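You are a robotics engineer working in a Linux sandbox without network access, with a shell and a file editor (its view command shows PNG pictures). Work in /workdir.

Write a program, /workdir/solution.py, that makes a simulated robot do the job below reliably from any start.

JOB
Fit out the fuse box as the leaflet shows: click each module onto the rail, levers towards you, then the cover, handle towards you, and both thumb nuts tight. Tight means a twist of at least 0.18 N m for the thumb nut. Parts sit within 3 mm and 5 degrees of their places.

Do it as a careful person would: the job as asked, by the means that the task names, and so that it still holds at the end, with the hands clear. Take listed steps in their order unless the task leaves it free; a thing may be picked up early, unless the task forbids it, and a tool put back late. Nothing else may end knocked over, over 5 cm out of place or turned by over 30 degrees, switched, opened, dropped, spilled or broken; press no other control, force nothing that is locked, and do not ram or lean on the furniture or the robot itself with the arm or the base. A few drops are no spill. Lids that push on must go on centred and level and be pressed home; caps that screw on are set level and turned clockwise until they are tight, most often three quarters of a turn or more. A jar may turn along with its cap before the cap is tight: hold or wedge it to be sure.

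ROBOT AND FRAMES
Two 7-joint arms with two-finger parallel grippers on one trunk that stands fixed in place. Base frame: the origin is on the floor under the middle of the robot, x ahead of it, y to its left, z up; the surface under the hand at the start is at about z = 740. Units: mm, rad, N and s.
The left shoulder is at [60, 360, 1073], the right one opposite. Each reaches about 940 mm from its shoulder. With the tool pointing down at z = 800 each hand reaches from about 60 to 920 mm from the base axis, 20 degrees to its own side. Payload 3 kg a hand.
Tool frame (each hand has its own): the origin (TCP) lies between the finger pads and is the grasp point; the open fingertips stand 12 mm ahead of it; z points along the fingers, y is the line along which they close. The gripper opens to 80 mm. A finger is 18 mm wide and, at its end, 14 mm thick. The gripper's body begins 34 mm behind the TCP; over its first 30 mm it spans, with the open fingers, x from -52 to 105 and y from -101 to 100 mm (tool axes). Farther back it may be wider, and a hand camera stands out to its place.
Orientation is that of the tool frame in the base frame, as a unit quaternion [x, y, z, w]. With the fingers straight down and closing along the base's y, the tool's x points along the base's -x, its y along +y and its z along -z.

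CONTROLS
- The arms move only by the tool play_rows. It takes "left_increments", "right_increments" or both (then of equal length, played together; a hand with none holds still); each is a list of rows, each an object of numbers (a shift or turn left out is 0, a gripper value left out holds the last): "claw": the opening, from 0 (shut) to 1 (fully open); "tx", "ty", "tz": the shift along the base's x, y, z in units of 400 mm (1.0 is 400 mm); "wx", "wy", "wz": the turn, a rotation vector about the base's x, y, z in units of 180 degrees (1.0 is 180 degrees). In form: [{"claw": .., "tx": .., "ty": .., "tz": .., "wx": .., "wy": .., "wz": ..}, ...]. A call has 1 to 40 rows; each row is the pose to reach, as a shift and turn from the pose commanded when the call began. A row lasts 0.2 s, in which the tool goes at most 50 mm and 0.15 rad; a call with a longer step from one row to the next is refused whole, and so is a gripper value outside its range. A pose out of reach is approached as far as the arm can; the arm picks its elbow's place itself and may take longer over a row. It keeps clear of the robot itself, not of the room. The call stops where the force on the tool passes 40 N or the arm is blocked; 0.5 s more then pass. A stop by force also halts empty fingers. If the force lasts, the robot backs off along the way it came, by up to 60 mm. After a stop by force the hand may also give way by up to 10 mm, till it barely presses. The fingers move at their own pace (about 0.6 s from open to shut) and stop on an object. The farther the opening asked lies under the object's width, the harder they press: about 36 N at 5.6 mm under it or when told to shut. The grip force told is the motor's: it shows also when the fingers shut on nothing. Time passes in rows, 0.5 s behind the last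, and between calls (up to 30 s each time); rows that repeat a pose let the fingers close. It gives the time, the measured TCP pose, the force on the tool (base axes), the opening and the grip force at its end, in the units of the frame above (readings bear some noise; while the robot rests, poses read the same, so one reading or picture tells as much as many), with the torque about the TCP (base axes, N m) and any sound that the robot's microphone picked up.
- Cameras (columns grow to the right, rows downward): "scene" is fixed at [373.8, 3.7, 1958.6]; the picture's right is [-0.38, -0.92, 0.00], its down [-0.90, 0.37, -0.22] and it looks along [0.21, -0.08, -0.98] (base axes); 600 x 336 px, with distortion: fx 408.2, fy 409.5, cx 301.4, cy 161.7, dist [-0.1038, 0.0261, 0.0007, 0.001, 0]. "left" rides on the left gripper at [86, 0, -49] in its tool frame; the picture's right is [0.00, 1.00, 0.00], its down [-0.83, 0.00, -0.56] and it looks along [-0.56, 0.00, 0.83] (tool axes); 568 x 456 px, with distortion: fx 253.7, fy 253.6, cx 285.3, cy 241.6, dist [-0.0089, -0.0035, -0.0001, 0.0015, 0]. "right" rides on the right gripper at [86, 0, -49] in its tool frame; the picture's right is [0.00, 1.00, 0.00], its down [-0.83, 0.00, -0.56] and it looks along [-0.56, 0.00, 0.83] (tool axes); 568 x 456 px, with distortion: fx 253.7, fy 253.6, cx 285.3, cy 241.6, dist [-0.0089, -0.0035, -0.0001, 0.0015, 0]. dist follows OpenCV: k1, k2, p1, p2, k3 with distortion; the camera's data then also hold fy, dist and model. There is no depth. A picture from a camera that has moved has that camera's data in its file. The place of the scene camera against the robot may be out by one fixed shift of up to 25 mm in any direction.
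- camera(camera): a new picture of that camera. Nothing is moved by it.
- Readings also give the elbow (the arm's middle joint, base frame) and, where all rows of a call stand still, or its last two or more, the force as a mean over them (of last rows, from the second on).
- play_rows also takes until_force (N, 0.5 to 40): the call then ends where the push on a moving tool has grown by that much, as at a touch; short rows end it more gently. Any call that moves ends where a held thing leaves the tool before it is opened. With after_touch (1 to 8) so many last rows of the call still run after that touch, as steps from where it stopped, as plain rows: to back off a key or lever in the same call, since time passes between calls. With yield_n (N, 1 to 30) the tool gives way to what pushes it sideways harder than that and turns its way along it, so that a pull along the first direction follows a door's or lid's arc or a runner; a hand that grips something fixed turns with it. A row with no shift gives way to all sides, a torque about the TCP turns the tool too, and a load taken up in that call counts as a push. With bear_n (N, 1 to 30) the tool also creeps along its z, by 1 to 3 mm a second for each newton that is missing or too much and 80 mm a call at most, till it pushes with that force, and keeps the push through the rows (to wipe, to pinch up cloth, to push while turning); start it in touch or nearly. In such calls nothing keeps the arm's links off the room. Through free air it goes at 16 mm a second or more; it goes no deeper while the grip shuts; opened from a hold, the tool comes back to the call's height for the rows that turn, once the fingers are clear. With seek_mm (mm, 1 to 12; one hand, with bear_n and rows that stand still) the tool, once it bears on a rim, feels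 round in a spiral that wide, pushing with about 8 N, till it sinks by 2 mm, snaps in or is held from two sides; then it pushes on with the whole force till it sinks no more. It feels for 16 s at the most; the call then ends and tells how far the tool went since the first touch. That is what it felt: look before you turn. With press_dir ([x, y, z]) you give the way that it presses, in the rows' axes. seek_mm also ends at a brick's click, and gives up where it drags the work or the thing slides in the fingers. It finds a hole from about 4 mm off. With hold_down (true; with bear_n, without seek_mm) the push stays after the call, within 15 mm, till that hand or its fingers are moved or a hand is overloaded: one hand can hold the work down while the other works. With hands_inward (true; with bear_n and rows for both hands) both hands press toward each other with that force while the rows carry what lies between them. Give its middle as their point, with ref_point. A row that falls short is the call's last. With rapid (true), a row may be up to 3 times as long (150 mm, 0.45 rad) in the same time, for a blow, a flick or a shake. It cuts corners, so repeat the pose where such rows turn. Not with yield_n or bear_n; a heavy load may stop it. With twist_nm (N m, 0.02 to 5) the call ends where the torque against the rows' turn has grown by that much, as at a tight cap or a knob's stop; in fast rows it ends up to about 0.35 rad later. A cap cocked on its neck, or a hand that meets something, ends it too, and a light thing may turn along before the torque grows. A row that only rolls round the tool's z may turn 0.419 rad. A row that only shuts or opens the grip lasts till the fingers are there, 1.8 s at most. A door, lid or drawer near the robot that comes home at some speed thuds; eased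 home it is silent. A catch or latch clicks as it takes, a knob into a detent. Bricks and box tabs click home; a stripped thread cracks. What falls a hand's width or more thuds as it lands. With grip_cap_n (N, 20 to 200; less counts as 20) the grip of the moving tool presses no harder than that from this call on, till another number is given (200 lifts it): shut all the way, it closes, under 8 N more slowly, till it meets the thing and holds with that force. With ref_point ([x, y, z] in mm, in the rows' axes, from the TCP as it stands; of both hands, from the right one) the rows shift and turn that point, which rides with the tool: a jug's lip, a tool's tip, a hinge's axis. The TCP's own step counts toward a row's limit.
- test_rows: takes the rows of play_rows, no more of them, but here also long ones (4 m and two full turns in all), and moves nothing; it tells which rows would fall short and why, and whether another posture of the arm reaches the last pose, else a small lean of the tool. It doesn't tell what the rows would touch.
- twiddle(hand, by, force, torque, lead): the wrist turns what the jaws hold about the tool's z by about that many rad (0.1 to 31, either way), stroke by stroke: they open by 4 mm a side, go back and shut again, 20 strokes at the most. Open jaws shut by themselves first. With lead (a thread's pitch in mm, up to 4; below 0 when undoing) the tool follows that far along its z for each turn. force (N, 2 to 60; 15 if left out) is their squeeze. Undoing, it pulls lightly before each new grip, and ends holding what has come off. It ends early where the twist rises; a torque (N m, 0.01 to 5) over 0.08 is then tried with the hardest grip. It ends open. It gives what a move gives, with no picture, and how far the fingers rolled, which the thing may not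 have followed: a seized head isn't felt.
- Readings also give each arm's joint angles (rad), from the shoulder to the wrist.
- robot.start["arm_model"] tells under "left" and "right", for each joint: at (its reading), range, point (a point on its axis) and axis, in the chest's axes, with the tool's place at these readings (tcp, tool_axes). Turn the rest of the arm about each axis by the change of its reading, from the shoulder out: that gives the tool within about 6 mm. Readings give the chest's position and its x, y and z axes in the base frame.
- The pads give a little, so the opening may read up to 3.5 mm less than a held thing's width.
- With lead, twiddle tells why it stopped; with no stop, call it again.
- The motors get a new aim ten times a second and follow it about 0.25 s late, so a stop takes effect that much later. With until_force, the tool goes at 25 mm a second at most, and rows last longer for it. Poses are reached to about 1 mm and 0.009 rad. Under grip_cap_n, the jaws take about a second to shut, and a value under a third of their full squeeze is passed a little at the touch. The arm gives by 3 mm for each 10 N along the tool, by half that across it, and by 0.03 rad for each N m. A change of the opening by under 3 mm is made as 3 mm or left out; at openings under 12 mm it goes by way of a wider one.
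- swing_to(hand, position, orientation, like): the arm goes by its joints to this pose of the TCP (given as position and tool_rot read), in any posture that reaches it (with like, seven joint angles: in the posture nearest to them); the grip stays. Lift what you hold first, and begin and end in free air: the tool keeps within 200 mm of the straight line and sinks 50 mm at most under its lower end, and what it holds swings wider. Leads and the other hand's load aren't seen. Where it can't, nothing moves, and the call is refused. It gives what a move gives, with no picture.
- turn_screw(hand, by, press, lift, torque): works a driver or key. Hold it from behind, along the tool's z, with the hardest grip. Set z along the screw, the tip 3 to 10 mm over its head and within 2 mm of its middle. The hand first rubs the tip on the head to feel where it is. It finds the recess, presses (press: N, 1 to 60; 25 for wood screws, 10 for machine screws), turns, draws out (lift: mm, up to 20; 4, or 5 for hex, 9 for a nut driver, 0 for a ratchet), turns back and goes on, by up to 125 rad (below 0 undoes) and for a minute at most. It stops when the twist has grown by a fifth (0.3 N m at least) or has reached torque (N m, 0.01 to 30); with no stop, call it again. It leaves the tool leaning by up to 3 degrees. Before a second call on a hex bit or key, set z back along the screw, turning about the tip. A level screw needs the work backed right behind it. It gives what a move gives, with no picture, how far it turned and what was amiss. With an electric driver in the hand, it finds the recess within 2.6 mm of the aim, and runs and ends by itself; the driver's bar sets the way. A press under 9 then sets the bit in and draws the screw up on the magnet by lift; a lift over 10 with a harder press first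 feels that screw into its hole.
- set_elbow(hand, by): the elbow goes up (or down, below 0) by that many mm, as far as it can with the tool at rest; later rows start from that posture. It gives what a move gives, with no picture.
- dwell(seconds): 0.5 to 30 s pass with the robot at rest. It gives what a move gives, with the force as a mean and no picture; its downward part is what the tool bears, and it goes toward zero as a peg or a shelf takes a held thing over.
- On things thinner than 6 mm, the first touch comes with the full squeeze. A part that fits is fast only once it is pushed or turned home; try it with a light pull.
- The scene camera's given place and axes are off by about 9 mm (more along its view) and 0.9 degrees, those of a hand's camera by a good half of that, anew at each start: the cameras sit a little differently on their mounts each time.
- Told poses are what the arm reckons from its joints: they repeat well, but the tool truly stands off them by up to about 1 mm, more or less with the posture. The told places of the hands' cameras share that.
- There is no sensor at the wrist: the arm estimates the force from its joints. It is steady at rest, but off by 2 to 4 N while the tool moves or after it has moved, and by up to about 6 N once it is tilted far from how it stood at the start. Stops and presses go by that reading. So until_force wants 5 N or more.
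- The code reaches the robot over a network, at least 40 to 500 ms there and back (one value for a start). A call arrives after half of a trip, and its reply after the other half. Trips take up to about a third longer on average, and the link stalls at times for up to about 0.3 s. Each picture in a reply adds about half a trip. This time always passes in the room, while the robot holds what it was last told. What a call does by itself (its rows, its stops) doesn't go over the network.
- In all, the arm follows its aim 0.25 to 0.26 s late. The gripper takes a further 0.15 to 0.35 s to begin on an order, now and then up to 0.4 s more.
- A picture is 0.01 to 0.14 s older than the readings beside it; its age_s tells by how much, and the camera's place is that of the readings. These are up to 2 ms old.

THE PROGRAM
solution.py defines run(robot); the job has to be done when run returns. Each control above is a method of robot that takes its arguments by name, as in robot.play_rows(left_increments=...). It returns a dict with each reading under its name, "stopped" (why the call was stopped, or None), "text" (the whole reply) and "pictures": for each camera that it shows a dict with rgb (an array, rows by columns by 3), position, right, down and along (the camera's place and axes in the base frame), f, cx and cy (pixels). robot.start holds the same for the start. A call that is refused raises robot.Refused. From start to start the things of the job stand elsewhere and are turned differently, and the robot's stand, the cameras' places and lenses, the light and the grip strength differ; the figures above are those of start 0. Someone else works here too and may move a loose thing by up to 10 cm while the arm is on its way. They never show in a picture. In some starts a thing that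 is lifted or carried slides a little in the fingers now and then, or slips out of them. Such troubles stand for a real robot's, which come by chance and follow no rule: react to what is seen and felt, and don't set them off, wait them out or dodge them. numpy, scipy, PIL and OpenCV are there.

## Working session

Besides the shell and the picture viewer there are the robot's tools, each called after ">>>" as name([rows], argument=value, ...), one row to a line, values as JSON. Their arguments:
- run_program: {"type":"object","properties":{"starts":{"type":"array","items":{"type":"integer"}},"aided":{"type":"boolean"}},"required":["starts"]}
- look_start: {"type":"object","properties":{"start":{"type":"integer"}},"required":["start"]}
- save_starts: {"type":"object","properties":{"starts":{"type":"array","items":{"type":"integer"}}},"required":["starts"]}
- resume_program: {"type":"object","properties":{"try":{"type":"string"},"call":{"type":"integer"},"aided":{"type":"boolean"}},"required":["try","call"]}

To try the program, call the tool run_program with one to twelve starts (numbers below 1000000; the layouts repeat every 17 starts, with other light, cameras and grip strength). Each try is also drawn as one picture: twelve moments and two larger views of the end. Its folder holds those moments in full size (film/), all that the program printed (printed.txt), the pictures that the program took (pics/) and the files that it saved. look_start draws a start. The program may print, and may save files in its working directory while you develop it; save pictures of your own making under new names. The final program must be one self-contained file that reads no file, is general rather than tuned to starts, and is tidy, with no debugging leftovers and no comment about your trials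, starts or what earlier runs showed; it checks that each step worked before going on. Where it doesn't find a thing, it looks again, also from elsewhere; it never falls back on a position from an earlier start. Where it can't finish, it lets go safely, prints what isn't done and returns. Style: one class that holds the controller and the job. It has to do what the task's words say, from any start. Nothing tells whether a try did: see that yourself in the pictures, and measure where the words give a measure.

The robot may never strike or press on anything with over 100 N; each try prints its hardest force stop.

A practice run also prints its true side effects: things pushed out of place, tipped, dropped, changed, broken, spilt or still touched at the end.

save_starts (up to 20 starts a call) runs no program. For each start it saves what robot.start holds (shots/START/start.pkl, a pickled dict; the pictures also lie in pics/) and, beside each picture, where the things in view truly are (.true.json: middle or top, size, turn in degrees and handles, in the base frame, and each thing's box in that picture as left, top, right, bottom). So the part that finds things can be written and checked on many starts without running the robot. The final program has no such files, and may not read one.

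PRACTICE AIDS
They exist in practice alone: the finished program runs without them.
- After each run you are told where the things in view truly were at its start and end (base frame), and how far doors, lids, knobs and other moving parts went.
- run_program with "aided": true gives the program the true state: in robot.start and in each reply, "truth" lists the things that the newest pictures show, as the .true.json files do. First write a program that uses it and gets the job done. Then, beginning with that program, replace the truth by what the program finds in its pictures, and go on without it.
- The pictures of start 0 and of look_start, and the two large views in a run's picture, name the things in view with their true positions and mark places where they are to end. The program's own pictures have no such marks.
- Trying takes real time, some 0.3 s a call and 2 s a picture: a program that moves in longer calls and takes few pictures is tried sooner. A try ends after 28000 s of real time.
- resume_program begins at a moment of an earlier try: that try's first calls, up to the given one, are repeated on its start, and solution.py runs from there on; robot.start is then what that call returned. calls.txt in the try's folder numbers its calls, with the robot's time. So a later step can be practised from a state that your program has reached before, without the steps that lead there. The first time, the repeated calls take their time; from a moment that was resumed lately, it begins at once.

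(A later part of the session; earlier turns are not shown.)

```bash
cd /workdir; cat src/a_head.py; cat src/debug.py
```

```text
"""Fits out the fuse box: nine modules onto the rail, then the cover, then two thumb nuts.

Units are mm, N and degrees unless a name says otherwise. A pose is a 4 x 4 matrix in the
base frame. Every part is a small model of boxes and cylinders, found and measured in the
hand cameras' pictures; the same models keep the hands clear of what stands about.
"""
import functools
import itertools
from types import SimpleNamespace as Record

import cv2
import numpy as np
from numpy.linalg import inv, norm
from scipy.sparse.csgraph import dijkstra
from scipy.spatial.transform import Rotation

TABLE = 740.0
CRUISE = TABLE + 180  # height of the TCP while a hand travels
AHEAD, LEFT, UP = np.eye(3)
SIDE = {"left": 1, "right": -1}

# Where the hands stand to look over the bench: x, y, z, turn and outward lean.
STATIONS = {
    "right": [(480, -520, 1000, 0, 10), (730, -500, 1000, 0, 5), (720, -200, 1000, 0, 5), (620, -140, 980, -80, 10),
              (480, -160, 1000, 0, 15), (620, -170, 980, 90, 10), (620, -480, 980, 90, 0)],
    "left": [(480, 400, 1000, 0, 10), (740, 380, 1000, 0, 5), (720, 120, 1000, 0, 5), (620, 60, 980, 80, 10),
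             (480, 80, 1000, 0, 15), (620, 100, 980, -90, 10), (620, 400, 980, -90, 0)],
}

# Module: (place along the rail, thickness, middle of its pocket in the holder).
MODULES = {
    "black": (18, 17, (-58, 0)), "purple": (0, 17, (58, -22)), "blue": (-18, 17, (-58, -84)),
    "orange": (-36, 17, (-58, 84)), "yellow": (-54, 17, (58, 22)), "green": (-72, 17, (-58, 42)),
    "blank": (-90, 17, (-58, -42)), "grey": (45, 35, (58, 75)), "red": (81, 35, (58, -75)),
}
# Nut: place of its stud along the case.
NUTS = {"first nut": 140, "second nut": -140}

# Colour: log(R/G) and log(B/G) with their tolerances, and the range of log brightness against the bench's.
PALETTE = {
    "table": (-0.18, 0.11, -0.13, 0.11, -1.1, 1.0), "white": (0.0, 0.11, 0.0, 0.11, -0.8, 2.0),
    "black": (-0.03, 0.11, 0.05, 0.12, -4.0, -0.3), "wood": (0.16, 0.12, -0.29, 0.17, -1.0, 1.0),
    "steel": (0.03, 0.11, -0.02, 0.11, -0.8, 0.2), "grey": (-0.03, 0.10, 0.055, 0.07, -1.0, 0.3),
    "red": (1.15, 0.60, -0.07, 0.30, -2.0, 2.0), "purple": (0.45, 0.30, 0.68, 0.40, -2.0, 2.0),
    "blue": (-0.50, 0.35, 0.58, 0.30, -2.0, 2.0), "orange": (0.57, 0.22, -0.92, 0.55, -2.0, 2.0),
    "yellow": (0.15, 0.20, -1.55, 0.85, -2.0, 2.0), "green": (-0.73, 0.35, -0.58, 0.30, -2.0, 2.0),
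    "hole": (0.0, 0.15, 0.0, 0.15, -4.0, -0.6), "sheen": (-0.03, 0.11, 0.05, 0.12, -4.0, 0.3),
}
COLOURS = list(PALETTE)


# ---------------------------------------------------------------------------- geometry

def pose(x=0.0, y=0.0, z=0.0, yaw=0.0, pitch=0.0, roll=0.0):
    """The pose at (x, y, z), turned about z, then about its own y, then about its own x."""
    return frame(Rotation.from_euler("ZYX", [yaw, pitch, roll], degrees=True).as_matrix(), [x, y, z])


def frame(axes, origin):
    out = np.eye(4)
    out[:3, :3], out[:3, 3] = axes, origin
    return out


def carry(at, points):
    """Points of a thing that stands at this pose, in the frame that the pose is given in."""
    return np.asarray(points, float) @ at[:3, :3].T + at[:3, 3]


def nudged(at, shift, spin=(0, 0, 0)):
    """A pose shifted, and turned about its origin by a rotation vector (rad), in base axes."""
    return frame(Rotation.from_rotvec(spin).as_matrix() @ at[:3, :3], at[:3, 3] + shift)


def shifted(at, shifts):
    """A pose with each of these shifts."""
    poses = np.repeat(at[None], len(shifts), 0)
    poses[:, :3, 3] += shifts
    return poses


def offset(at, start):
    """The shift and rotation vector (rad) that lead from one pose to another."""
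    spin = Rotation.from_matrix(at[:3, :3] @ start[:3, :3].T).as_rotvec()
    return np.r_[at[:3, 3] - start[:3, 3], spin]


def similar(poses, at):
    """Which of these poses are within 25 mm and about 12 degrees of that one."""
    return (norm(poses[..., :3, 3] - at[:3, 3], axis=-1) < 25) & ((poses[..., :3, :3] * at[:3, :3]).sum((-1, -2)) > 2.96)


def heading(direction):
    return np.degrees(np.arctan2(direction[1], direction[0]))


def slant(direction):
    """Angle between a unit vector and straight up."""
    return np.degrees(np.arccos(np.clip(direction[2], -1, 1)))


def box(x, y, z, colour, form="box"):
    """A box between these bounds; a single number stands for plus and minus itself.
    It may instead be the cylinder inside them, or a bevel: a cap whose sides slope at 45 degrees."""
    spans = np.sort([s if np.ndim(s) else (-s, s) for s in (x, y, z)]).astype(float)
    return spans[:, 0], spans[:, 1], COLOURS.index(colour), form


def cylinder(x, y, radius, z, colour):
    return box((x - radius, x + radius), (y - radius, y + radius), z, colour, "cylinder")


def shape(parts):
    low, high, colour, form = (np.array(column) for column in zip(*parts))
    bounds = np.array([low.min(0), high.max(0)])
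    corners = np.array([c for a, b in zip(low, high) for c in itertools.product(*zip(a, b))])
    return Record(low=low, high=high, colour=colour, form=form, bounds=bounds, corners=corners,
                  middle=bounds.mean(0), radius=norm(bounds[1] - bounds[0]) / 2)


def spaced(length, step, margin):
    count = max(1, round((length - 2 * margin) / step))
    return (margin + (np.arange(count) + 0.5) * (length - 2 * margin) / count) / length


def edge_samples(model, step):
    """Points on a model's edges, and the edges' directions."""
    points, tangents = [], []
    for low, high, form in zip(model.low, model.high, model.form):
        if form == "bevel":
            low, high = low + (high - low)[2], high - (high - low)[2] * (AHEAD + LEFT)
        size = high - low
        ends = [(0, 1) if s > 0.3 else (1,) for s in size]
        if form == "cylinder":
            for angle, top in itertools.product(spaced(np.pi * size[0], min(step, size[0] / 3), 0) * 2 * np.pi, ends[2]):
                points.append(low + size * [0.5 + np.cos(angle) / 2, 0.5 + np.sin(angle) / 2, top])
                tangents.append([-np.sin(angle), np.cos(angle), 0])
            continue
        for axis in np.flatnonzero(size > 4):
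            for share in itertools.product(*[spaced(size[a], step, 1) if a == axis else ends[a] for a in range(3)]):
                points.append(low + size * share)
                tangents.append(np.eye(3)[axis])
    return np.array(points), np.array(tangents)


def skin_samples(model, step):
    """Points on a model's outside in random order, their normals and their colours.
    A normal's length is the point's weight: its area, with rare colours counting for more."""
    points, normals, colours = [], [], []
    for low, high, colour, curved in zip(model.low, model.high, model.colour, model.form == "cylinder"):
        size = high - low
        for axis, end in itertools.product(range(3), (0, 1)):
            shares = list(itertools.product(*[[end] if a == axis else spaced(size[a], step, 0) for a in range(3)]))
            area = size.prod() / size[axis] / len(shares)
            for share in np.array(shares, float):
                normal, outward = np.eye(3)[axis] * (2 * end - 1), np.r_[2 * share[:2] - 1, 0]
                if curved:
                    share[:2] = 0.5 + outward[:2] / max(1.15, 1.15 * norm(outward)) / 2
                    normal = normal if axis == 2 else outward / norm(outward)
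                point = low + size * share
                covered = ((point + 0.02 * normal > model.low) & (point + 0.02 * normal < model.high)).all(1).any()
                if area > step ** 2 / 6 and (curved or not covered):
                    points.append(point)
                    normals.append(normal * area)
                    colours.append(colour)
    normals, colours = np.array(normals), np.array(colours)
    areas = np.bincount(colours, norm(normals, axis=1))
    normals /= np.sqrt(areas[colours] * areas.sum())[:, None]
    order = np.random.default_rng(0).permutation(len(points))
    return np.array(points)[order], normals[order], colours[order]


def slabs(low, high, origin, scales):
    """Where rays (given by their components' reciprocals) enter and leave boxes, for each axis."""
    a, b = (np.ascontiguousarray((bound - origin).T, np.float32)[..., None] * scales[:, None] for bound in (low, high))
    return np.minimum(a, b), np.maximum(a, b)


def cast(model, origin, rays):
    """The rays that meet a model: their numbers, and each hit's distance in ray lengths, colour and face."""
    scales = np.ascontiguousarray(1 / np.where(rays == 0, 1e-9, rays).T, np.float32)
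    enter, leave = slabs(*model.bounds[:, None], origin, scales)
    near = np.flatnonzero(np.maximum(enter.max(0), 0) < leave.min(0))
    if not len(near):
        return near, near, near, near
    enter, leave = slabs(model.low, model.high, origin, scales.take(near, 1))
    flat = rays[near, :2]
    for i in np.flatnonzero(model.form == "cylinder"):
        radius = (model.high[i, 0] - model.low[i, 0]) / 2
        away = origin[:2] - model.low[i, :2] - radius
        a, b = (flat ** 2).sum(1) + 1e-9, flat @ away
        square = b * b - a * (away @ away - radius ** 2)
        root = np.sqrt(np.maximum(square, 0))
        enter[:2, i], leave[:2, i] = np.where(square > 0, (-b - root) / a, np.inf), (root - b) / a
    for i in np.flatnonzero(model.form == "bevel"):
        slopes = np.array([AHEAD, -AHEAD, LEFT, -LEFT]) + UP
        rates = slopes @ rays[near].T + 1e-9
        crossings = (np.r_[model.high[i, 0], -model.low[i, 0], model.high[i, 1], -model.low[i, 1]]
                     + model.low[i, 2] - slopes @ origin)[:, None] / rates
        enter[2, i] = np.maximum(enter[2, i], np.where(rates < 0, crossings, -np.inf).max(0))
        leave[2, i] = np.minimum(leave[2, i], np.where(rates > 0, crossings, np.inf).min(0))
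    hits = enter.max(0)
    hits[(hits > leave.min(0)) | (hits < 0)] = np.inf
    part, each = hits.argmin(0), np.arange(len(near))
    return near, hits[part, each], model.colour[part], enter[:, part, each].argmax(0)


def gap(model, at, other, other_at, shifts=((0, 0, 0),)):
    """A lower bound on the distance between two models, taken as boxes, with the first one
    at each of these shifts. Below 0 they overlap."""
    there = inv(at) @ other_at
    own, theirs = np.eye(3), there[:3, :3].T
    crossed = np.cross(own[:, None], theirs[None]).reshape(-1, 3)
    crossed = crossed[norm(crossed, axis=1) > 0.1]
    axes = np.vstack([own, theirs, crossed / norm(crossed, axis=1)[:, None]]).T
    middles = (model.low + model.high) / 2 @ axes, carry(there, (other.low + other.high) / 2) @ axes
    radii = (model.high - model.low) / 2 @ np.abs(axes), (other.high - other.low) / 2 @ np.abs(theirs @ axes)
    apart = (shifts @ at[:3, :3] @ axes)[:, None, None] + (middles[0][:, None] - middles[1])
    return (np.abs(apart) - (radii[0][:, None] + radii[1])).max(3).min((1, 2))


def underside(model, poses):
    """How high a model's lowest point is at each of these poses."""
    up = poses[..., 2, :3]
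    return poses[..., 2, 3] + (up @ (model.low + model.high).T - np.abs(up) @ (model.high - model.low).T).min(-1) / 2


# ------------------------------------------------------------------------------ models

def part_model(parts, step, anchor, anchor_colour, rests):
    """A model that can be looked for. The anchor is a point inside a patch of telling colour;
    rests are the ways in which the thing can lie."""
    model = shape(parts)
    model.edges, model.skin = edge_samples(model, step / 3), skin_samples(model, step)
    model.anchor, model.anchor_colour, model.rests = np.array(anchor, float), COLOURS.index(anchor_colour), rests
    return model


def module_model(name):
    """Origin under the middle, x along the length with the lever towards -x, z up."""
    half, colour = MODULES[name][1] / 2, "white" if name == "blank" else name
    parts = [box(40, half, (6, 46), "white"), box(22.5, half, (46, 66), colour), box(22.5, half, (66, 68), colour, "bevel")]
    for s in (1, -1):
        parts += [box((18 * s, 40 * s), half, (4, 9), "white"), box((20 * s, 39.9 * s), half - 3, (0, 9), "white")]
    if name != "blank":
        parts += [box((-15, -7.3), half - 1.8, (68, 75), colour), box((3, 18.5), half - 2, (68, 68.05), "white")]
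    rests = [pose(), pose(roll=90), pose(roll=-90), pose(pitch=90), pose(pitch=-90), pose(roll=180)]
    anchor = ((0, 0, 34), "white") if name in ("blank", "black", "grey") else ((-8, 0, 60), colour)
    return part_model(parts, 9, *anchor, rests)


def case_model():
    """Origin under the middle of the board, x away from the front, y along the rail."""
    parts = [box(92, 180, (0, 13), "wood"), box(72, 160, (13, 17.5), "white"), box(17.3, 111, (17.5, 25), "steel")]
    for s in (1, -1):
        parts += [box((69.3 * s, 72 * s), 160, (13, 65.5), "white"), box(72, (157.3 * s, 160 * s), (13, 65.5), "white"),
                  cylinder(0, 140 * s, 8, (17.5, 65.5), "white"), cylinder(0, 140 * s, 2.5, (65.5, 79), "steel"),
                  box((54, 66), (10 * s, 110 * s), (17.5, 35), "blue" if s > 0 else "green"),
                  box((56, 64), (13 * s, 107 * s), (35, 40), "wood")]
    for name, (y, thickness, _) in MODULES.items():
        half, colour = thickness / 2 - 2, "white" if name == "blank" else name
        parts += [box(9.7, (y - half, y + half), (25, 25.05), colour),
                  box((42.5, 51), (y - half, y + half), (17.5, 17.55), colour)]
    return part_model(parts, 16, (0, 81, 25), "red", [pose()])


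def cover_model():
    """Origin under the middle, axes as those of the case when it is on."""
    parts = [box((-58.5, -44.5), 40, (9, 29.5), "sheen")]
    for s in (1, -1):
        parts += [box((23.3 * s, 76.5 * s), 164.5, (6, 9), "white"), box(23.3, (100 * s, 164.5 * s), (6, 9), "white"),
                  box((73.5 * s, 76.5 * s), 164.5, (0, 6), "white"), box(76.5, (161.5 * s, 164.5 * s), (0, 6), "white"),
                  cylinder(0, 140 * s, 4, (9, 9.05), "hole")]
    return part_model(parts, 14, (50, 0, 8), "white", [pose()])


def holder_model():
    parts = [box(108, 103, (0, 6), "sheen")]
    for _, thickness, (x, y) in MODULES.values():
        half = thickness / 2 + 1
        for s in (1, -1):
            parts += [box((x - 44, x + 44), (y + half * s, y + (half + 3) * s), (6, 24), "sheen"),
                      box((x + 41 * s, x + 44 * s), (y - half, y + half), (6, 24), "sheen")]
    return part_model(parts, 18, (0, 0, 3), "sheen", [pose()])


@functools.cache
def hand_model(opening, margin=0.0, berth=0.0):
    """Fingers (grown by margin), body, camera and wrist (grown by berth), in the tool frame."""
    parts = [box(30, 103, (-126, -34), "white"), box((30, 108), 28, (-80, -34), "black"),
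             box((-52, -30), 25, (-95, -52), "white"), box(55, 55, (-165, -126), "white"), box(70, 70, (-280, -165), "white")]
    parts = [(low - berth, high + berth, *rest) for low, high, *rest in parts]
    for s in (1, -1):
        pad = opening / 2
        parts += [box(9 + margin, ((pad - margin) * s, (pad + 15 + margin) * s), (-7, 12 + margin), "black"),
                  box(10.5 + margin, ((pad + 2 - margin) * s, (pad + 21 + margin) * s), (-17, -7), "white"),
                  box(10.5 + margin, ((pad + 2 - margin) * s, (pad + 27 + margin) * s), (-34, -17), "white")]
    return shape(parts)


def nut_model():
    """Origin under the brass collar, z up."""
    parts = [cylinder(0, 0, 12.6, (3.5, 17), "sheen"), cylinder(0, 0, 8, (0, 3.5), "wood"),
             cylinder(0, 0, 3.1, (-0.05, 17.05), "hole")]
    model = part_model(parts, 5, (0, 0, 10), "sheen", [pose(), pose(roll=90), pose(roll=180)])
    model.skin = skin_samples(shape(parts[:1]), 5)
    return model


def leaflet_model():
    """A wedge, in the axes of its sloping face, with the origin in the middle of its front edge."""
    parts = [box((0, depth), 210, (0, height), "white") for depth, height in ((25, 306), (80, 235), (140, 160))]
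    model = part_model(parts, 30, (2, 0, 14), "white", [pose(pitch=30)])
    model.edges = edge_samples(shape([box((0, 0.1), 210, (0, 306), "white")]), 10)
    return model


MODELS = {**{name: module_model(name) for name in MODULES}, **{name: nut_model() for name in NUTS},
          "case": case_model(), "cover": cover_model(), "holder": holder_model(), "leaflet": leaflet_model()}

# Where each part belongs, against the case, and the turns after which it is the same as before.
HOMES = {**{name: pose(0, y, 19) for name, (y, _, _) in MODULES.items()}, "cover": pose(0, 0, 59.5),
         **{name: pose(0, y, 68.5) for name, y in NUTS.items()}}
ALIKE = {**{name: [pose()] for name in HOMES}, "blank": [pose(), pose(yaw=180)],
         **{name: [pose(yaw=yaw) for yaw in range(0, 360, 30)] for name in NUTS}}

# Where fingertips can press on a part to slide it, and the way that each such spot faces.
SPOTS = {**{name: [((0, s * thickness / 2, 26), s * LEFT) for s in (1, -1)] for name, (_, thickness, _) in MODULES.items()},
         **{name: [((0, 0, 17), UP)] for name in NUTS},
         "cover": [((x, y, 9), UP) for x, y in ((50, 0), (-50, 80), (-50, -80))]}


def misfit(name, at, other_at):
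    """How far the corners of a thing stand apart at two poses."""
    corners = MODELS[name].corners
    return norm(carry(at, corners) - carry(other_at, corners), axis=1).max()


# ------------------------------------------------------------------- grasps and postures

def pinches(name):
    """Ways to pinch a part: the point between the pads' middles, the closing line, the fingers' direction,
    the width, the play of the open fingers, a toll for awkwardness, and whether it can be fitted from there."""
    for degrees in (0, *range(12, 180, 13), *range(-12, -180, -13), 180):
        s, c = np.sin(np.radians(degrees)), np.cos(np.radians(degrees))
        pad = 9 * (abs(s) + abs(c))  # half the extent of a pad turned like this
        if name in MODULES:
            thickness = MODULES[name][1]
            for aside in (0, 3, -3, 5, -5):
                yield (0, aside, 49 + pad), AHEAD, (0, s, -c), 45, 13, abs(aside) / 50, abs(degrees) < 15 and abs(aside) < 4
            if 90 < abs(degrees) < 135:  # over the shoulder from behind, just under the side face
                yield (0, -np.sign(s) * (thickness / 2 - 3), 46 + (12 + 3 * abs(c)) / abs(s)), AHEAD, (0, s, -c), 45, 13, 1.5, False
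            for x, z in ((10, 58), (-10, 58), (28, 33), (-28, 33), (0, 28)):
                yield (x, 0, z), LEFT, (s, 0, -c), thickness, 9, 0.8, False
            for end, aside in itertools.product((1, -1), (0, 5, -5)):
                yield (end * (24.5 + pad), aside, 23), UP, (c, s, 0), 46, 13, 1.2, False
        elif name == "cover":
            for y in (0, 20, -20):
                yield (-51.5, y, 12 + pad), AHEAD, (0, s, -c), 14, 9, abs(y) / 20, abs(degrees) < 30
        else:
            for turn in (pose(yaw=yaw)[:3, :3] for yaw in range(0, 360, 30)):
                way = turn @ (s, 0, -c)
                yield 8.5 * UP - (3.2 + 7 * abs(s * c) / 0.5) * way, turn @ LEFT, way, 25, 15, 0, degrees == 0


@functools.cache
def grasps_of(name):
    """Those pinches that the open hand can make without touching the part, with its camera on either side."""
    grasps = []
    for point, closing, way, width, play, toll, final in pinches(name):
        for sign in (1, -1) if name not in NUTS else (1,):
            grip = frame(np.c_[np.cross(sign * closing, way), sign * closing, way], point - 3 * np.array(way))
            hand = hand_model(width + play, berth=2)
            if gap(hand, grip, MODELS[name], np.eye(4), np.outer((0, -15, -30), way)).min() > 1.5:
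                grasps.append(Record(grip=grip, width=width, opening=width + play, toll=toll, final=final))
    return grasps


def unit(vectors):
    return vectors / (norm(vectors, axis=-1, keepdims=True) + 1e-9)


def dot(a, b):
    return (a * b).sum(-1, keepdims=True)


def posture(hand, tools):
    """An arm, elbow up, at these tool poses: the wrist's distance from the shoulder, the bend of the wrist
    (below 0 it is bent backwards) and the last joint's angle from the middle of its range."""
    along = tools[..., :3, 2]
    flange = tools[..., :3, 3] - 207 * along - [60, 360 * SIDE[hand], 1073]
    forearm = unit(flange)
    outward = unit(forearm - dot(forearm, along) * along)
    for _ in range(3):
        wrist = flange - 88 * outward
        stretch = norm(wrist, axis=-1, keepdims=True)
        dip = np.arccos(np.clip((stretch ** 2 + 393 ** 2 - 327 ** 2) / (2 * 393 * stretch), -1, 1)) + 0.21
        forearm = np.cos(dip) * unit(wrist) + np.sin(dip) * unit(wrist[..., 2:] * wrist / stretch ** 2 - UP)
        across = unit(forearm - dot(forearm, along) * along)
        outward = np.where(dot(across, outward) < -0.5, -across, across)
    twist = np.arctan2(dot(tools[..., :3, 0], np.cross(along, outward)), -dot(tools[..., :3, 0], outward))
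    return (stretch[..., 0], np.degrees(np.arctan2(dot(forearm, outward), dot(forearm, along)))[..., 0],
            (SIDE[hand] * np.degrees(twist[..., 0]) + 45 + 180) % 360 - 180)


def lean_of(tools):
    return np.degrees(np.arccos(np.clip(-tools[..., 2, 2], -1, 1)))


def effort(hand, tools):
    """How awkward these tool poses are for an arm; endless where it can't take them."""
    stretch, bend, roll = posture(hand, tools)
    lean = lean_of(tools)
    excesses = [lean / 50, (stretch - 660) / 32, (stretch - 700) / 6, (400 - stretch) / 80, (np.abs(roll) - 120) / 30,
                (15 - bend) / 15, (bend - 125) / 25]
    cost = (np.maximum(excesses, 0) ** 2).sum(0)
    return np.where((lean < 83) & (stretch < 717) & (stretch > 300) & (np.abs(roll) < 160) & (bend > -10), cost, np.inf)


def tightness(room):
    """A toll for a hand that has only this much room; endless where it would touch."""
    return np.where(room > 0.3, np.maximum(2.5 - room, 0) ** 2, np.inf)


def stance(at):
    """A tool pose as x, y, z, its turn about the vertical and then its lean (rad) about its own x and y."""
    axis = np.cross(-UP, at[:3, 2])
    lean = unit(axis) * np.radians(lean_of(at))
    plumb = Rotation.from_rotvec(-lean).as_matrix() @ at[:3, :3]
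    return np.r_[at[:3, 3], np.radians(heading(-plumb[:, 0])), (lean @ plumb)[:2]]


def tool_poses(stances):
    """The reverse of stance, for many at once."""
    turns = (Rotation.from_rotvec(stances[:, 3:4] * UP) * Rotation.from_rotvec(np.pi * LEFT)
             * Rotation.from_rotvec(np.c_[stances[:, 4:], np.zeros(len(stances))]))
    return np.array([frame(axes, each[:3]) for axes, each in zip(turns.as_matrix(), stances)])


def course(hand, stops, step, turn_step):
    """Tool poses that lead straight from stop to stop, turning the way round that the wrist can go."""
    poses = []
    for start, end in itertools.pairwise(map(stance, stops)):
        short = end - start
        short[3] = (short[3] + np.pi) % (2 * np.pi) - np.pi
        long = short - np.eye(6)[3] * np.copysign(2 * np.pi, short[3])
        shares = np.linspace(0, 1, 25)[:, None]
        jumps = [np.abs(np.diff(posture(hand, tool_poses(start + shares * way))[2])).max() for way in (short, long)]
        change = long if jumps[0] > 270 > jumps[1] and abs(short[3]) > 0.2 else short
        count = int(np.ceil(max(norm(change[:3]) / step, (abs(change[3]) + norm(change[4:])) / turn_step, 0.01)))
        poses += list(tool_poses(start + np.arange(1, count + 1)[:, None] / count * change))
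    return poses


def raised(at, height=CRUISE):
    return nudged(at, max(height - at[2, 3], 0) * UP)


def flight(start, end):
    """The stops of a hand that travels: up, across and down. A hand that leans far goes across upright."""
    plumb = [raised(tool_poses(np.r_[at[:3, 3] - 207 * (at[:3, 2] + UP), stance(at)[3], 0, 0][None])[0])
             for at in (start, end) if lean_of(at) > 35]
    return [raised(start), *plumb, raised(end), end]


def cheapest_chain(cost, is_home, direct):
    """The cheapest way to get a part from place 0 to a home, given the cost of each hold (columns) at each
    place (rows): as the (place, hold) pairs where it is taken and left. With direct it may go in one leg."""
    ahead = np.where(is_home, 0, np.inf)
    for _ in range(3):
        held = (cost + ahead[:, None]).min(0)
        ahead = np.where(is_home, 0, (cost + held).min(1) + 2.5)
        ahead[0] = np.inf
    chain, place = [], 0
    while not is_home[place] and len(chain) < 10:
        legs = cost + np.where(is_home & (not direct and not chain), np.inf, ahead)[:, None]
        hold = (cost[place] + legs.min(0)).argmin()
        chain += [(place, hold), (legs[:, hold].argmin(), hold)]
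        if np.isinf(cost[chain[-2]] + legs[chain[-1]]):
            return None
        place = chain[-1][0]
    return chain


class Setback(Exception):
    """A step didn't work out as it should have."""


DEBUG = 1
import pickle as _pickle, time as _time
np.set_printoptions(precision=2, suppress=True, linewidth=200)
_n = [0]


def dump(job, view):
    _n[0] += 1
    lens = {k: v for k, v in view.lens.items() if k != "rgb"}
    png = cv2.imencode(".png", np.asarray(view.lens["rgb"]))[1]
    state = {k: v for k, v in job.readings.items() if k.startswith(("left", "right", "time"))}
    _pickle.dump(dict(lens=lens, png=png, hand=view.hand, state=state, where=dict(job.where), mount=dict(job.mount), bench=job.bench,
                      bench_colour=job.bench_colour, load=job.load and dict(vars(job.load)), fitted=dict(job.fitted), truth=job.readings.get("truth")),
                 open(f"v{_n[0]:03d}.pkl", "wb"))
    print(f"  [v{_n[0]:03d}]", view.hand, view.tool[:3, 3], "t", job.readings["time_s"], "cpu", round(_time.process_time()))


def trace_move(job, target, options):
    r = job.readings
    extra = [l[:160] for l in r["text"].split("\n") if not l.startswith(("left_", "right_", "chest", "time_s", "truth", "stops so far", "left joints", "right joints"))]
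    miss = offset(job.tool(), target) * [1, 1, 1, 57.3, 57.3, 57.3]
    print("      >", job.hand[0], target[:3, 3].round(1), "miss", miss.round(1), "F", job.reading("force"), "w", job.reading("grip_width"), options or "", *extra)


def trace_plan(job, name, chain, places, holds, tools, cost, count):
    print("  plan", name, "weighed", count, "cpu", round(_time.process_time()))
    for place, hold in chain:
        hand, g = holds[hold]
        t = tools[place, hold]
        print("     ", place, hand, "part", places[place][:3, 3].round(), places[place][2, :3].round(1), "grip", g.grip[:3, 3].round(1), "w", g.width, "lean", round(float(lean_of(t))),
              "yaw", round(np.degrees(stance(t)[3])), "posture", np.round(posture(hand, t)), "cost", round(cost[place, hold], 2))
```

```bash
cd /workdir; cat src/b_vision.py
```

```text
# ---------------------------------------------------------------------------- pictures

def project(lens, points):
    """Pixels (column, row) of points given in the camera's frame."""
    depth = np.maximum(points[..., 2], 1.0)
    x, y = points[..., 0] / depth, points[..., 1] / depth
    k1, k2, p1, p2 = (float(k) for k in lens["dist"][:4])
    square = np.minimum(x * x + y * y, 4)
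    gain = 1 + (k1 + k2 * square) * square
    return np.stack([lens["f"] * (x * gain + 2 * p1 * x * y + p2 * (square + 2 * x * x)) + lens["cx"],
                     lens["fy"] * (y * gain + 2 * p2 * x * y + p1 * (square + 2 * y * y)) + lens["cy"]], -1)


def coarse_rays(lens):
    """The rays, in the camera's frame, of every second pixel of every second row."""
    pixels = np.mgrid[:len(lens["rgb"]):2, :len(lens["rgb"][0]):2][::-1].reshape(2, -1).T.astype(float)
    matrix = np.array([[lens["f"], 0, lens["cx"]], [0, lens["fy"], lens["cy"]], [0, 0, 1]])
    flat = cv2.undistortPoints(pixels[:, None].copy(), matrix, np.array(lens["dist"], float))[:, 0]
    return np.c_[flat, np.ones(len(flat))]


def coarse_index(view, points):
    """Which of those coarse pixels show these points of the camera's frame, and whether any does."""
    rows, columns = view.image[::2, ::2].shape[:2]
    u, v = np.moveaxis(np.rint(project(view.lens, points) / 2).astype(int), -1, 0)
    inside = (u >= 0) & (u < columns) & (v >= 0) & (v < rows) & (points[..., 2] > 20)
    return (v * columns + u) * inside, inside


def likeness(view, bench_colour):
    """How well each coarse pixel goes with each colour of the palette, from 0 to 1."""
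    balance = 115 * np.array([0.82, 1, 0.87]) / bench_colour
    red, green, blue = np.log((view.image[::2, ::2].reshape(-1, 3) * balance + 8) / 123).T
    light = np.maximum(np.maximum(red, green), blue)
    out = []
    for a, a_span, b, b_span, darkest, brightest in PALETTE.values():
        hue = ((red - green - a) / a_span) ** 2 + ((blue - green - b) / b_span) ** 2
        hue = hue / (1 + 6 * np.maximum(-0.7 - light, 0) * (brightest < 0))  # the darkest pixels have no sure hue
        out.append(1 / (1 + hue ** 2) / (1 + np.exp(6 * np.maximum(darkest - light, light - brightest))))
    return np.array(out, np.float32)


def edge_maps(image):
    """For eight directions: how plain an edge across that direction lies within two pixels, from 0 to 1."""
    gain = np.sqrt(30 / (cv2.blur(image.mean(2), (7, 7)) + 15))
    dx, dy = (cv2.Sobel(image, cv2.CV_32F, *order) / 4 for order in ((1, 0), (0, 1)))
    slopes = np.array([norm(dx * np.cos(way) + dy * np.sin(way), axis=2) * gain for way in np.arange(8) * np.pi / 8])
    plain = np.clip(slopes / 10 - 0.3, 0, 1) * (slopes > 0.9 * slopes.max(0))
    return np.array([cv2.GaussianBlur(cv2.dilate(each, np.ones((3, 3))), (0, 0), 0.8) for each in plain.astype(np.float32)])


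def support(matches):
    """The share of a model's plainly visible edges that the pictures bear out."""
    hits = sum(np.sum(m.bold * (m.miss < m.allowed)) for m in matches)
    return hits / (sum(np.sum(m.bold) for m in matches) + 4)


def lowest(name, at):
    return underside(MODELS[name], at) if name != "leaflet" else at[2, 3]


def middle(name, at):
    return carry(at, MODELS[name].middle)


def levelled(at):
    """The pose with the axis that is nearest to upright made quite upright."""
    axis = at[:3, np.abs(at[2, :3]).argmax()]
    spin = np.cross(axis * np.sign(axis[2]), UP)
    return nudged(at, 0, spin * np.arcsin(norm(spin)) / (norm(spin) + 1e-12))


class FuseBoxJob:
    def __init__(self, robot):
        self.robot = robot
        self.readings = robot.start
        self.random = np.random.default_rng(0)
        self.where = {}  # thing: its pose
        self.mount = {}  # hand: its camera's pose against the TCP and the camera's told axes
        self.bench_colour = {}  # hand: the bench as its camera shows it
        self.bench = None  # outline of the bench top
        self.hand = None  # the hand at work; the other one waits aside
        self.load = None  # what that hand holds, and how
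        self.fitted = {}  # part that is in its place: its pose against the case
        self.shunned = []  # hands and tool poses that didn't work out
        self.unsure = False  # whether a setback may have shifted things since the last survey

    # ------------------------------------------------------------------------- seeing

    def view_of(self, hand, picture, readings):
        axes = Rotation.from_matrix(np.c_[picture["right"], picture["down"], picture["along"]]).as_matrix()
        tool = frame(Rotation.from_quat(readings[hand + "_tool_rot"]).as_matrix(), readings[hand + "_position"])
        self.mount.setdefault(hand, frame(np.eye(3), (picture["position"] - tool[:3, 3]) @ axes))
        image = cv2.GaussianBlur(np.asarray(picture["rgb"], np.float32), (0, 0), 0.6)
        return Record(hand=hand, lens=picture, image=image, tool=tool, told=frame(axes, tool[:3, 3]), wobble=np.eye(4),
                      fingers=hand_model(float(readings[hand + "_grip_width"]), 1.5), rays=None, colours=None)

    def eye(self, view):
        """The pose of the camera that took a view."""
        return view.told @ self.mount[view.hand] @ view.wobble

    def trace(self, view, rays):
        """What rays from a view's camera meet: distance in ray lengths, colour (-1: the hand) and face."""
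        eye = self.eye(view)
        reach = (TABLE - 2 - eye[2, 3]) / np.minimum(rays @ eye[2, :3], -1e-3)
        colour, face = np.zeros(len(rays), int), np.zeros(len(rays), int)
        for name, at in list(self.where.items()) + [(None, view.tool)]:
            local = inv(at) @ eye
            which, far, tint, side = cast(MODELS[name] if name else view.fingers, local[:3, 3], rays @ local[:3, :3].T)
            nearer = far < reach[which]
            which = which[nearer]
            reach[which], colour[which], face[which] = far[nearer], tint[nearer] if name else -1, side[nearer]
        return reach, colour, face

    def room(self, model, at, names, shifts=((0, 0, 0),)):
        """The least gap between a model and the things named, up to 100, for each of these shifts of the model."""
        shifts = np.asarray(shifts, float)
        least = np.full(len(shifts), 100.0)
        for name in names:
            other, other_at = MODELS[name], self.where[name]
            apart = norm(carry(at, model.middle) + shifts - middle(name, other_at), axis=1)
            near = apart - model.radius - other.radius < least
            if near.any():
                least[near] = np.minimum(least[near], gap(model, at, other, other_at, shifts[near]))
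        return least

    def on_bench(self, points, margin=0.0):
        """Whether points lie over the bench top, at least this far from its edge."""
        along = np.roll(self.bench, -1, 0) - self.bench
        inward = along[:, ::-1] * [-1, 1] / norm(along, axis=1)[:, None]
        return (np.asarray(points)[..., :2] @ inward.T - (self.bench * inward).sum(1) > margin).all(-1)

    def learn_bench(self, views):
        """Takes the bench's colour in each camera, and its outline, from the first views."""
        cells = np.mgrid[150:1300:10, -1100:1100:10, TABLE:TABLE + 1][..., 0].transpose(1, 2, 0)
        ahead = (np.abs(cells[..., 0] - 600) < 250) & (np.abs(cells[..., 1]) < 500)
        shown = [coarse_index(view, carry(inv(self.eye(view)), cells)) for view in views]
        for hand in SIDE:
            pixels = np.vstack([view.image[::2, ::2].reshape(-1, 3)[index[inside & ahead]]
                                for view, (index, inside) in zip(views, shown) if view.hand == hand])
            tint = np.log(pixels + 8) @ [-1, 2, -1]
            self.bench_colour[hand] = np.median(pixels[(tint > np.percentile(tint, 60)) & (tint < np.percentile(tint, 90))], 0)
        votes = sum((likeness(view, self.bench_colour[view.hand])[0][index] - 0.4) * inside
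                    for view, (index, inside) in zip(views, shown))
        top = cv2.morphologyEx((votes > 0.2).astype(np.uint8), cv2.MORPH_OPEN, np.ones((5, 5), np.uint8))
        hull = cv2.convexHull(cells[top > 0][:, :2].astype(np.float32))
        self.bench = cv2.approxPolyDP(hull, 8, True)[:, 0].astype(float)

    def match_edges(self, view, name, span):
        """Pairs a thing's visible edges with the nearest edges of the picture, up to span pixels off."""
        points, tangents = MODELS[name].edges
        local = inv(self.eye(view)) @ self.where[name]
        seen = carry(local, points)
        pixels = project(view.lens, seen)
        along = project(view.lens, carry(local, points + tangents)) - pixels
        scale = seen[:, 2] / view.lens["f"]
        keep = np.flatnonzero((scale > 0.1) & (norm(along, axis=1) * scale > 0.25) & (pixels > 6).all(1)
                              & (pixels < np.array(view.image.shape[1::-1]) - 7).all(1))
        if len(keep) < 5:
            return None
        along = along / (norm(along, axis=1)[:, None] + 1e-9)
        across = along[:, ::-1] * [-1, 1]
        beside = np.c_[across * scale[:, None], np.zeros(len(seen))][keep]
        rays = seen[keep] + np.array([-2.2, -0.4, 0.4, 2.2])[:, None, None] * beside
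        reach, colour, face = (a.reshape(4, -1) for a in self.trace(view, rays.reshape(-1, 3)))
        surface = colour * 3 + face
        clean = ((np.abs(reach[1:3].min(0) - 1) * norm(seen[keep], axis=1) < 2.5) & (colour >= 0).all(0)
                 & (surface[0] == surface[1]) & (surface[1] != surface[2]) & (surface[2] == surface[3]))
        keep, bold = keep[clean], (colour[1] != colour[2])[clean]
        if not len(keep):
            return None
        pixels, along, across = pixels[keep], along[keep], across[keep]
        steps = np.arange(-span - 1.25, span + 1.3, 0.25)
        line = pixels[:, None] + steps[:, None] * across[:, None]
        profile = sum(cv2.remap(view.image, (line + k * along[:, None]).astype(np.float32), None, cv2.INTER_LINEAR,
                                borderMode=cv2.BORDER_REPLICATE) for k in (-1, 0, 1)) / 3
        slope = norm(profile[:, 8:] - profile[:, :-8], axis=2) * np.sqrt(30 / (profile.mean((1, 2)) + 15))[:, None]
        before, at, after, steps = slope[:, :-2], slope[:, 1:-1], slope[:, 2:], steps[5:-5]
        merit = ((at >= before) & (at > after) & (at > 4)) * np.minimum(at, 25) * np.exp(-(steps / span) ** 2)
        best = np.arange(len(keep)), merit.argmax(1)
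        bend = np.minimum(before[best] - 2 * at[best] + after[best], -1e-6)
        miss = steps[best[1]] + np.clip((before[best] - after[best]) / bend / 8, -0.25, 0.25)
        weight = (merit[best] > 0) * np.minimum(at[best], 20) / 20
        return Record(view=view, name=name, points=points[keep], target=pixels + miss[:, None] * across, across=across,
                      weight=weight, bold=bold, miss=np.where(weight > 0, np.abs(miss), np.inf), allowed=0.8 + 0.3 / scale[keep])

    def adjust(self, matches, priors, scale):
        """Least squares on edge matches, in which misses of well over scale pixels count for little.

        priors maps what is free to (expected pose, axes, six deviations along and about them): a thing
        by its name, a camera's mount by its hand, and the arm's own error in one view by that view's id."""
        slots = {key: slice(6 * i, 6 * i + 6) for i, key in enumerate(priors)}
        views = {id(m.view): m.view for m in matches}
        for _ in range(4):
            normal, gradient = np.zeros((6 * len(slots),) * 2), np.zeros(6 * len(slots))
            for m in matches:
                eye, at = self.eye(m.view), self.where[m.name]
                seen = carry(inv(eye) @ at, m.points)
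                error = ((project(m.view.lens, seen) - m.target) * m.across).sum(1)
                pull = np.c_[m.across, -(m.across * seen[:, :2]).sum(1) / seen[:, 2]] * (m.view.lens["f"] / seen[:, 2:])
                push = pull @ eye[:3, :3].T
                by_camera = -np.c_[pull, np.cross(seen, pull)]
                by_thing = np.c_[push, np.cross(m.points @ at[:3, :3].T, push)]
                blocks = [(slots[key], rows) for key, rows in
                          ((m.name, by_thing), (m.view.hand, by_camera), (id(m.view), by_camera)) if key in slots]
                weight = m.weight ** 2 / (1 + (error / scale) ** 2)
                for a, rows in blocks:
                    gradient[a] += rows.T @ (weight * error)
                    for b, columns in blocks:
                        normal[a, b] += (rows.T * weight) @ columns
            current = {**self.where, **self.mount, **{key: view.wobble for key, view in views.items()}}
            for key, (expected, axes, deviations) in priors.items():
                root = np.kron(np.eye(2), axes.T) / np.array(deviations)[:, None]
                normal[slots[key], slots[key]] += root.T @ root
                gradient[slots[key]] += root.T @ root @ offset(current.get(key, expected), expected)
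            step = -np.linalg.solve(normal, gradient)
            for key, slot in slots.items():
                moved = nudged(current.get(key, np.eye(4)), step[slot][:3], step[slot][3:])
                if key in views:
                    views[key].wobble = moved
                elif key in SIDE:
                    self.mount[key] = moved
                elif key in MODELS:
                    self.where[key] = moved

    def fit(self, views, priors, spans=(4, 3, 2)):
        """Fits whatever priors name to the edges in these views; returns the last matches."""
        for span in spans:
            matches = [m for view in views for name in priors if name in MODELS
                       for m in [self.match_edges(view, name, span)] if m]
            self.adjust(matches, priors, span / 4)
        return matches

    def loosely(self, name):
        """The prior of a thing that may lie in any way."""
        return self.where[name], np.eye(3), [5, 5, 5, 0.15, 0.15, 0.15]

    def resting(self, name, slack=0.1):
        """The prior of a thing that may have shifted, but lies as level and as high as it did."""
        return self.where[name], np.eye(3), [5, 5, slack, slack / 50, slack / 50, 0.15]

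    def evidence(self, view):
        """What each colour would explain of a view beyond the things known, and how far off those are."""
        if view.rays is None:
            view.rays, view.colours = coarse_rays(view.lens), likeness(view, self.bench_colour[view.hand])
        eye = self.eye(view)
        reach, colour, _ = self.trace(view, view.rays)
        beyond = (colour == 0) & ~self.on_bench(carry(eye, view.rays * reach[:, None]), 8)
        known = np.where(beyond, view.colours.max(0), view.colours[colour, np.arange(len(colour))])
        return Record(view=view, gain=2 * (view.colours - np.maximum(known, 0.5)), reach=reach.astype(np.float32))

    def appeal(self, name, poses, evidence, count):
        """How much of a thing's skin, at each of these poses, the pictures' colours speak for."""
        points, normals, colours = (a[:count] for a in MODELS[name].skin)
        total, shown = np.zeros(len(poses)), np.full(len(poses), 0.5)
        points, normals = points.astype(np.float32), normals.astype(np.float32)
        for each in evidence:
            local = (inv(self.eye(each.view)) @ poses).astype(np.float32)
            some = np.flatnonzero(coarse_index(each.view, local[:, :3, :3] @ MODELS[name].middle + local[:, :3, 3])[1]
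                                  | (name not in MODULES))
            axes, origin = local[some, :3, :3], local[some, :3, 3]
            seen = points @ axes.transpose(0, 2, 1) + origin[:, None]
            facing = -(np.einsum("nij,ni->nj", axes, origin) @ normals.T + (normals * points).sum(1))
            index, inside = coarse_index(each.view, seen)
            distance = norm(axes @ MODELS[name].middle + origin, axis=1)
            trust = np.minimum(1, (300 / distance) ** 2)
            weight = np.maximum(facing, 0) * inside * (trust / distance)[:, None]
            total[some] += (weight * (seen[..., 2] < each.reach[index] + 4) * each.gain[colours, index]).sum(1)
            shown[some] += inside.mean(1) * trust
        return total / shown / (norm(normals, axis=1).sum() / 4)

    def polish(self, name, at, evidence, spread):
        """Climbs from a pose to where the colours fit best, by random trials that narrow down."""
        centred = frame(np.eye(3), MODELS[name].middle)
        for narrowing in 0.82 ** np.arange(9):
            steps = self.random.normal(size=(90, 6)) * spread * narrowing
            poses = np.repeat((at @ centred)[None], len(steps), 0)
            poses[:, :3, :3] = Rotation.from_rotvec(steps[:, 3:]).as_matrix() @ at[:3, :3]
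            poses[:, :3, 3] += steps[:, :3]
            best = steps[np.argsort(-self.appeal(name, poses @ inv(centred), evidence, 400))[:8]].mean(0)
            at = nudged(at @ centred, best[:3], best[3:]) @ inv(centred)
        return at

    def proposals(self, name, evidence, near, levels, rests):
        """Rough poses of a thing, the likeliest first, each unlike the ones before it."""
        model = MODELS[name]
        cells = np.mgrid[200:1200:7, -1000:1000:7].reshape(2, -1).T
        cells = cells[self.on_bench(cells) & (True if near is None else norm(cells - near[:2], axis=1) < 220)]
        turns = np.array([pose(yaw=yaw) for yaw in range(0, 360, 40 if name in NUTS else 15)])
        starts, gains = [], []
        for rest, level in itertools.product(rests, levels):
            height = TABLE + level - lowest(name, rest) + carry(rest, model.anchor)[2]
            spots = np.c_[cells, np.full(len(cells), height)]
            total, shown = 0, 0.5
            for each in evidence:
                seen = carry(inv(self.eye(each.view)), spots)
                index, inside = coarse_index(each.view, seen)
                inside &= seen[:, 2] < each.reach[index] + 15
                total, shown = total + inside * np.maximum(each.gain[model.anchor_colour, index], -0.5), shown + inside
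            gain = total / shown
            for i in np.argsort(-gain)[:900]:
                starts.append(frame(rest[:3, :3], spots[i] - carry(rest, model.anchor)))
                gains.append(gain[i])
        likely = np.flatnonzero(np.array(gains) > 0.5 * max(gains, default=0))
        if not len(likely):
            return
        starts = np.array(starts)[self.random.permutation(likely)[:900]]
        anchors = starts[:, :3, :3] @ model.anchor + starts[:, :3, 3]
        poses = np.repeat(starts[:, None], len(turns), 1)
        poses[..., :3, :3] = turns[:, :3, :3] @ poses[..., :3, :3]
        poses[..., :3, 3] = anchors[:, None] - poses[..., :3, :3] @ model.anchor
        poses = poses.reshape(-1, 4, 4)
        for count, kept in ((40, 1500), (400, 400)):
            poses = poses[np.argsort(-self.appeal(name, poses, evidence, count))[:kept]]
        taken = []
        while len(poses):
            yield poses[0]
            taken.append(middle(name, poses[0]))
            places = poses[:, :3] @ np.r_[model.middle, 1]
            along, _, upright = (poses[:, :3, :3] * poses[0, :3, :3]).sum(1).T
            turned = (upright < 0.8) | (name not in NUTS) & ((np.abs(along) if name in MODULES else along) < 0.8)
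            crowded = (norm(places[:, None] - taken, axis=2) < 45).sum(1) >= 4
            poses = poses[(turned | (norm(places - taken[-1], axis=1) > 20)) & ~crowded]

    def settle(self, name, views):
        """Fits a thing freely; if it then lies nearly flat, fits it as lying quite flat. Returns the support."""
        if name in ("leaflet", "holder", "case"):
            at, spans = self.where[name], (20, 20, 12, 6, 3, 2) if name == "leaflet" else (6, 4, 3, 2)
            self.where[name] = pose(*at[:2, 3], TABLE, heading(at[:3, 0])) @ MODELS[name].rests[0]
            return support(self.fit(views, {name: self.resting(name)}, spans))
        matches = self.fit(views, {name: self.loosely(name)}, (4, 3, 2, 2))
        flat = levelled(self.where[name])
        if norm(offset(flat, self.where[name])[3:]) < (1.0 if name in NUTS else 0.045):
            height = lowest(name, flat) - TABLE
            self.where[name] = nudged(flat, -height * UP * (abs(height) < 3))
            matches = self.fit(views, {name: self.resting(name, 0.1 if abs(height) < 3 else 0.3)}, (2, 2))
        return support(matches)

    def mistaken(self, name, at, evidence):
        """Whether a part at this pose would lie inside something or in the air, or looks more like another one."""
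        room = {other: self.room(MODELS[name], at, [other])[0] for other in self.where}
        inside = any(room[other] < -6 for other in room if other != "holder")
        afloat = lowest(name, at) > TABLE + 8 and min(room.values(), default=np.inf) > 4
        rivals = [other for other in MODULES if name in MODULES and other not in (name, "blank", *self.where)
                  and MODULES[other][1] == MODULES[name][1]]
        own, *theirs = (self.appeal(each, at[None], evidence, 2000)[0] for each in (name, *rivals))
        return inside or afloat or max(theirs, default=own) > own + 0.1

    def judge(self, name, evidence):
        """Settles a thing as it is noted, a module also with its lever the other way; keeps the better."""
        edges = self.settle(name, [each.view for each in evidence])
        ways = [self.where[name]] + ([self.where[name] @ pose(yaw=180)] if name in MODULES and name != "blank" else [])
        colours = self.appeal(name, np.array(ways), evidence, 2000)
        if colours.argmax():
            self.where[name] = ways[1]
            edges = self.settle(name, [each.view for each in evidence])
        at = self.where.pop(name)
        return Record(at=at, edges=edges, colours=colours.max(), mistaken=name in HOMES and self.mistaken(name, at, evidence))

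    def hints(self, name):
        """Poses of a thing that follow from other things: modules in their pockets, and the holder round them."""
        if name in MODULES and "holder" in self.where:
            return [self.where["holder"] @ pose(*MODULES[name][2], 6)]
        standing = [other for other in MODULES if other in self.where and slant(self.where[other][:3, 2]) < 5
                    and abs(self.where[other][2, 3] - TABLE - 6) < 3]
        guesses = [levelled(self.where[other]) @ inv(pose(*MODULES[other][2])) for other in standing[:3] if name == "holder"]
        return [nudged(at, (TABLE - at[2, 3]) * UP) for at in guesses]

    def candidates(self, name, evidence, near, levels, hints):
        """Yields judged poses of a thing: first the hints, then what the colours suggest."""
        model = MODELS[name]
        tilt = 0.1 if name in MODULES else 0.0
        spread = [7, 7, 30 * tilt, tilt, tilt, 0.12] if name != "leaflet" else [10, 40, 0, 0, 0, 0.05]
        groups = [] if not levels else [model.rests[:1], model.rests[1:]] if name in NUTS else [model.rests]
        proposed = (at for rests in groups for at in itertools.islice(self.proposals(name, evidence, near, levels, rests), 8))
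        for count, rough in enumerate(itertools.chain(hints, proposed)):
            corners = carry(rough, model.corners)
            close = sorted(evidence, key=lambda each: norm(self.eye(each.view)[:3, 3] - corners.mean(0)))
            close = [each for each in close if coarse_index(each.view, carry(inv(self.eye(each.view)), corners))[1].mean() > 0.3][:6]
            self.where[name] = rough if count < len(hints) else self.polish(name, rough, close, spread)
            yield self.judge(name, close)

    def search(self, name, views, hints=(), near=None, levels=(0,)):
        """Looks for a thing in these views: at the hinted poses, then resting at these heights over the bench,
        anywhere or near a point. Notes its pose and returns whether it is there."""
        self.where.pop(name, None)
        hints = [*hints, *self.hints(name)]
        least_edges, least_colours = (0.2 if name == "holder" else 0.68 if name in NUTS else 0.55), (0.18 if name in NUTS else 0.02)
        best, merit = None, least_edges + 0.15
        for count, each in enumerate(self.candidates(name, [self.evidence(view) for view in views], near, levels, hints)):
            if DEBUG > 1: f = each; print("      cand", name, round(f.edges, 2), round(f.colours, 2), f.mistaken, f.at[:3, 3], f.at[2, :3], round(heading(f.at[:3, 0])))
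            hinted = count < len(hints)
            score = each.edges + each.colours / 2 + 0.05 * hinted
            coloured = each.colours > (-0.3 if hinted and each.edges > 0.75 else least_colours)
            if coloured and not each.mistaken and each.edges > least_edges and score > merit:
                best, merit = each, score
            if best and best.edges > 0.7 and merit > 0.9 and count != len(hints):
                break
        if best:
            if DEBUG: print("    found", name, round(best.edges, 2), round(best.colours, 2), best.at[:3, 3].round(1), best.at[2, :3].round(2), round(heading(best.at[:3, 0])), "of", count + 1)
            self.where[name] = best.at
        return bool(best)

    def calibrate(self, views):
        """Finds the case in each view by itself, then the camera mounts with which all views agree."""
        evidence = [self.evidence(view) for view in views]
        rough = next(self.proposals("case", evidence, None, (0,), MODELS["case"].rests), None)
        if rough is None:
            return False
        rough = self.polish("case", rough, evidence, [8, 8, 0, 0, 0, 0.1])
        matches = []
        for each in evidence:
            if coarse_index(each.view, carry(inv(self.eye(each.view)) @ rough, MODELS["case"].corners))[1].mean() > 0.4:
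                self.where["case"] = self.polish("case", rough, [each], [6, 6, 5, 0, 0, 0.02])
                own = self.fit([each.view], {"case": (self.where["case"], np.eye(3), [5, 5, 5, 0.01, 0.01, 0.05])}, (6, 4, 3, 2))
                if DEBUG: print("   cal", each.view.hand, round(support(own), 2), self.where["case"][:3, 3])
                matches += own if support(own) > 0.6 else []
        self.where["case"] = rough
        priors = {"case": self.resting("case"), **self.mount_priors()}
        for scale in (30, 3, 1):
            self.adjust(matches, priors, scale)
        matches = self.fit(views, priors, (3, 2))
        if all(support([m for m in matches if m.view.hand == hand]) > 0.55 for hand in SIDE):
            return True
        del self.where["case"]
        return False

    def mount_priors(self):
        return {hand: (at, np.eye(3), [10, 10, 10, 0.02, 0.02, 0.02]) for hand, at in self.mount.items()}

    def refine_mounts(self, views):
        """Fits the mounts once more, together with all that is known and each view's small error of the arm."""
        priors = {name: self.resting(name, 0.05 if abs(lowest(name, at) - TABLE) < 0.5 else 1.0)
                  for name, at in self.where.items() if name in (*MODULES, "case", "cover")}
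        priors.update({id(view): (np.eye(4), np.eye(3), [0.08] * 3 + [0.0002] * 3) for view in views})
        self.fit(views, {**priors, **self.mount_priors()}, (3, 2, 2))
```

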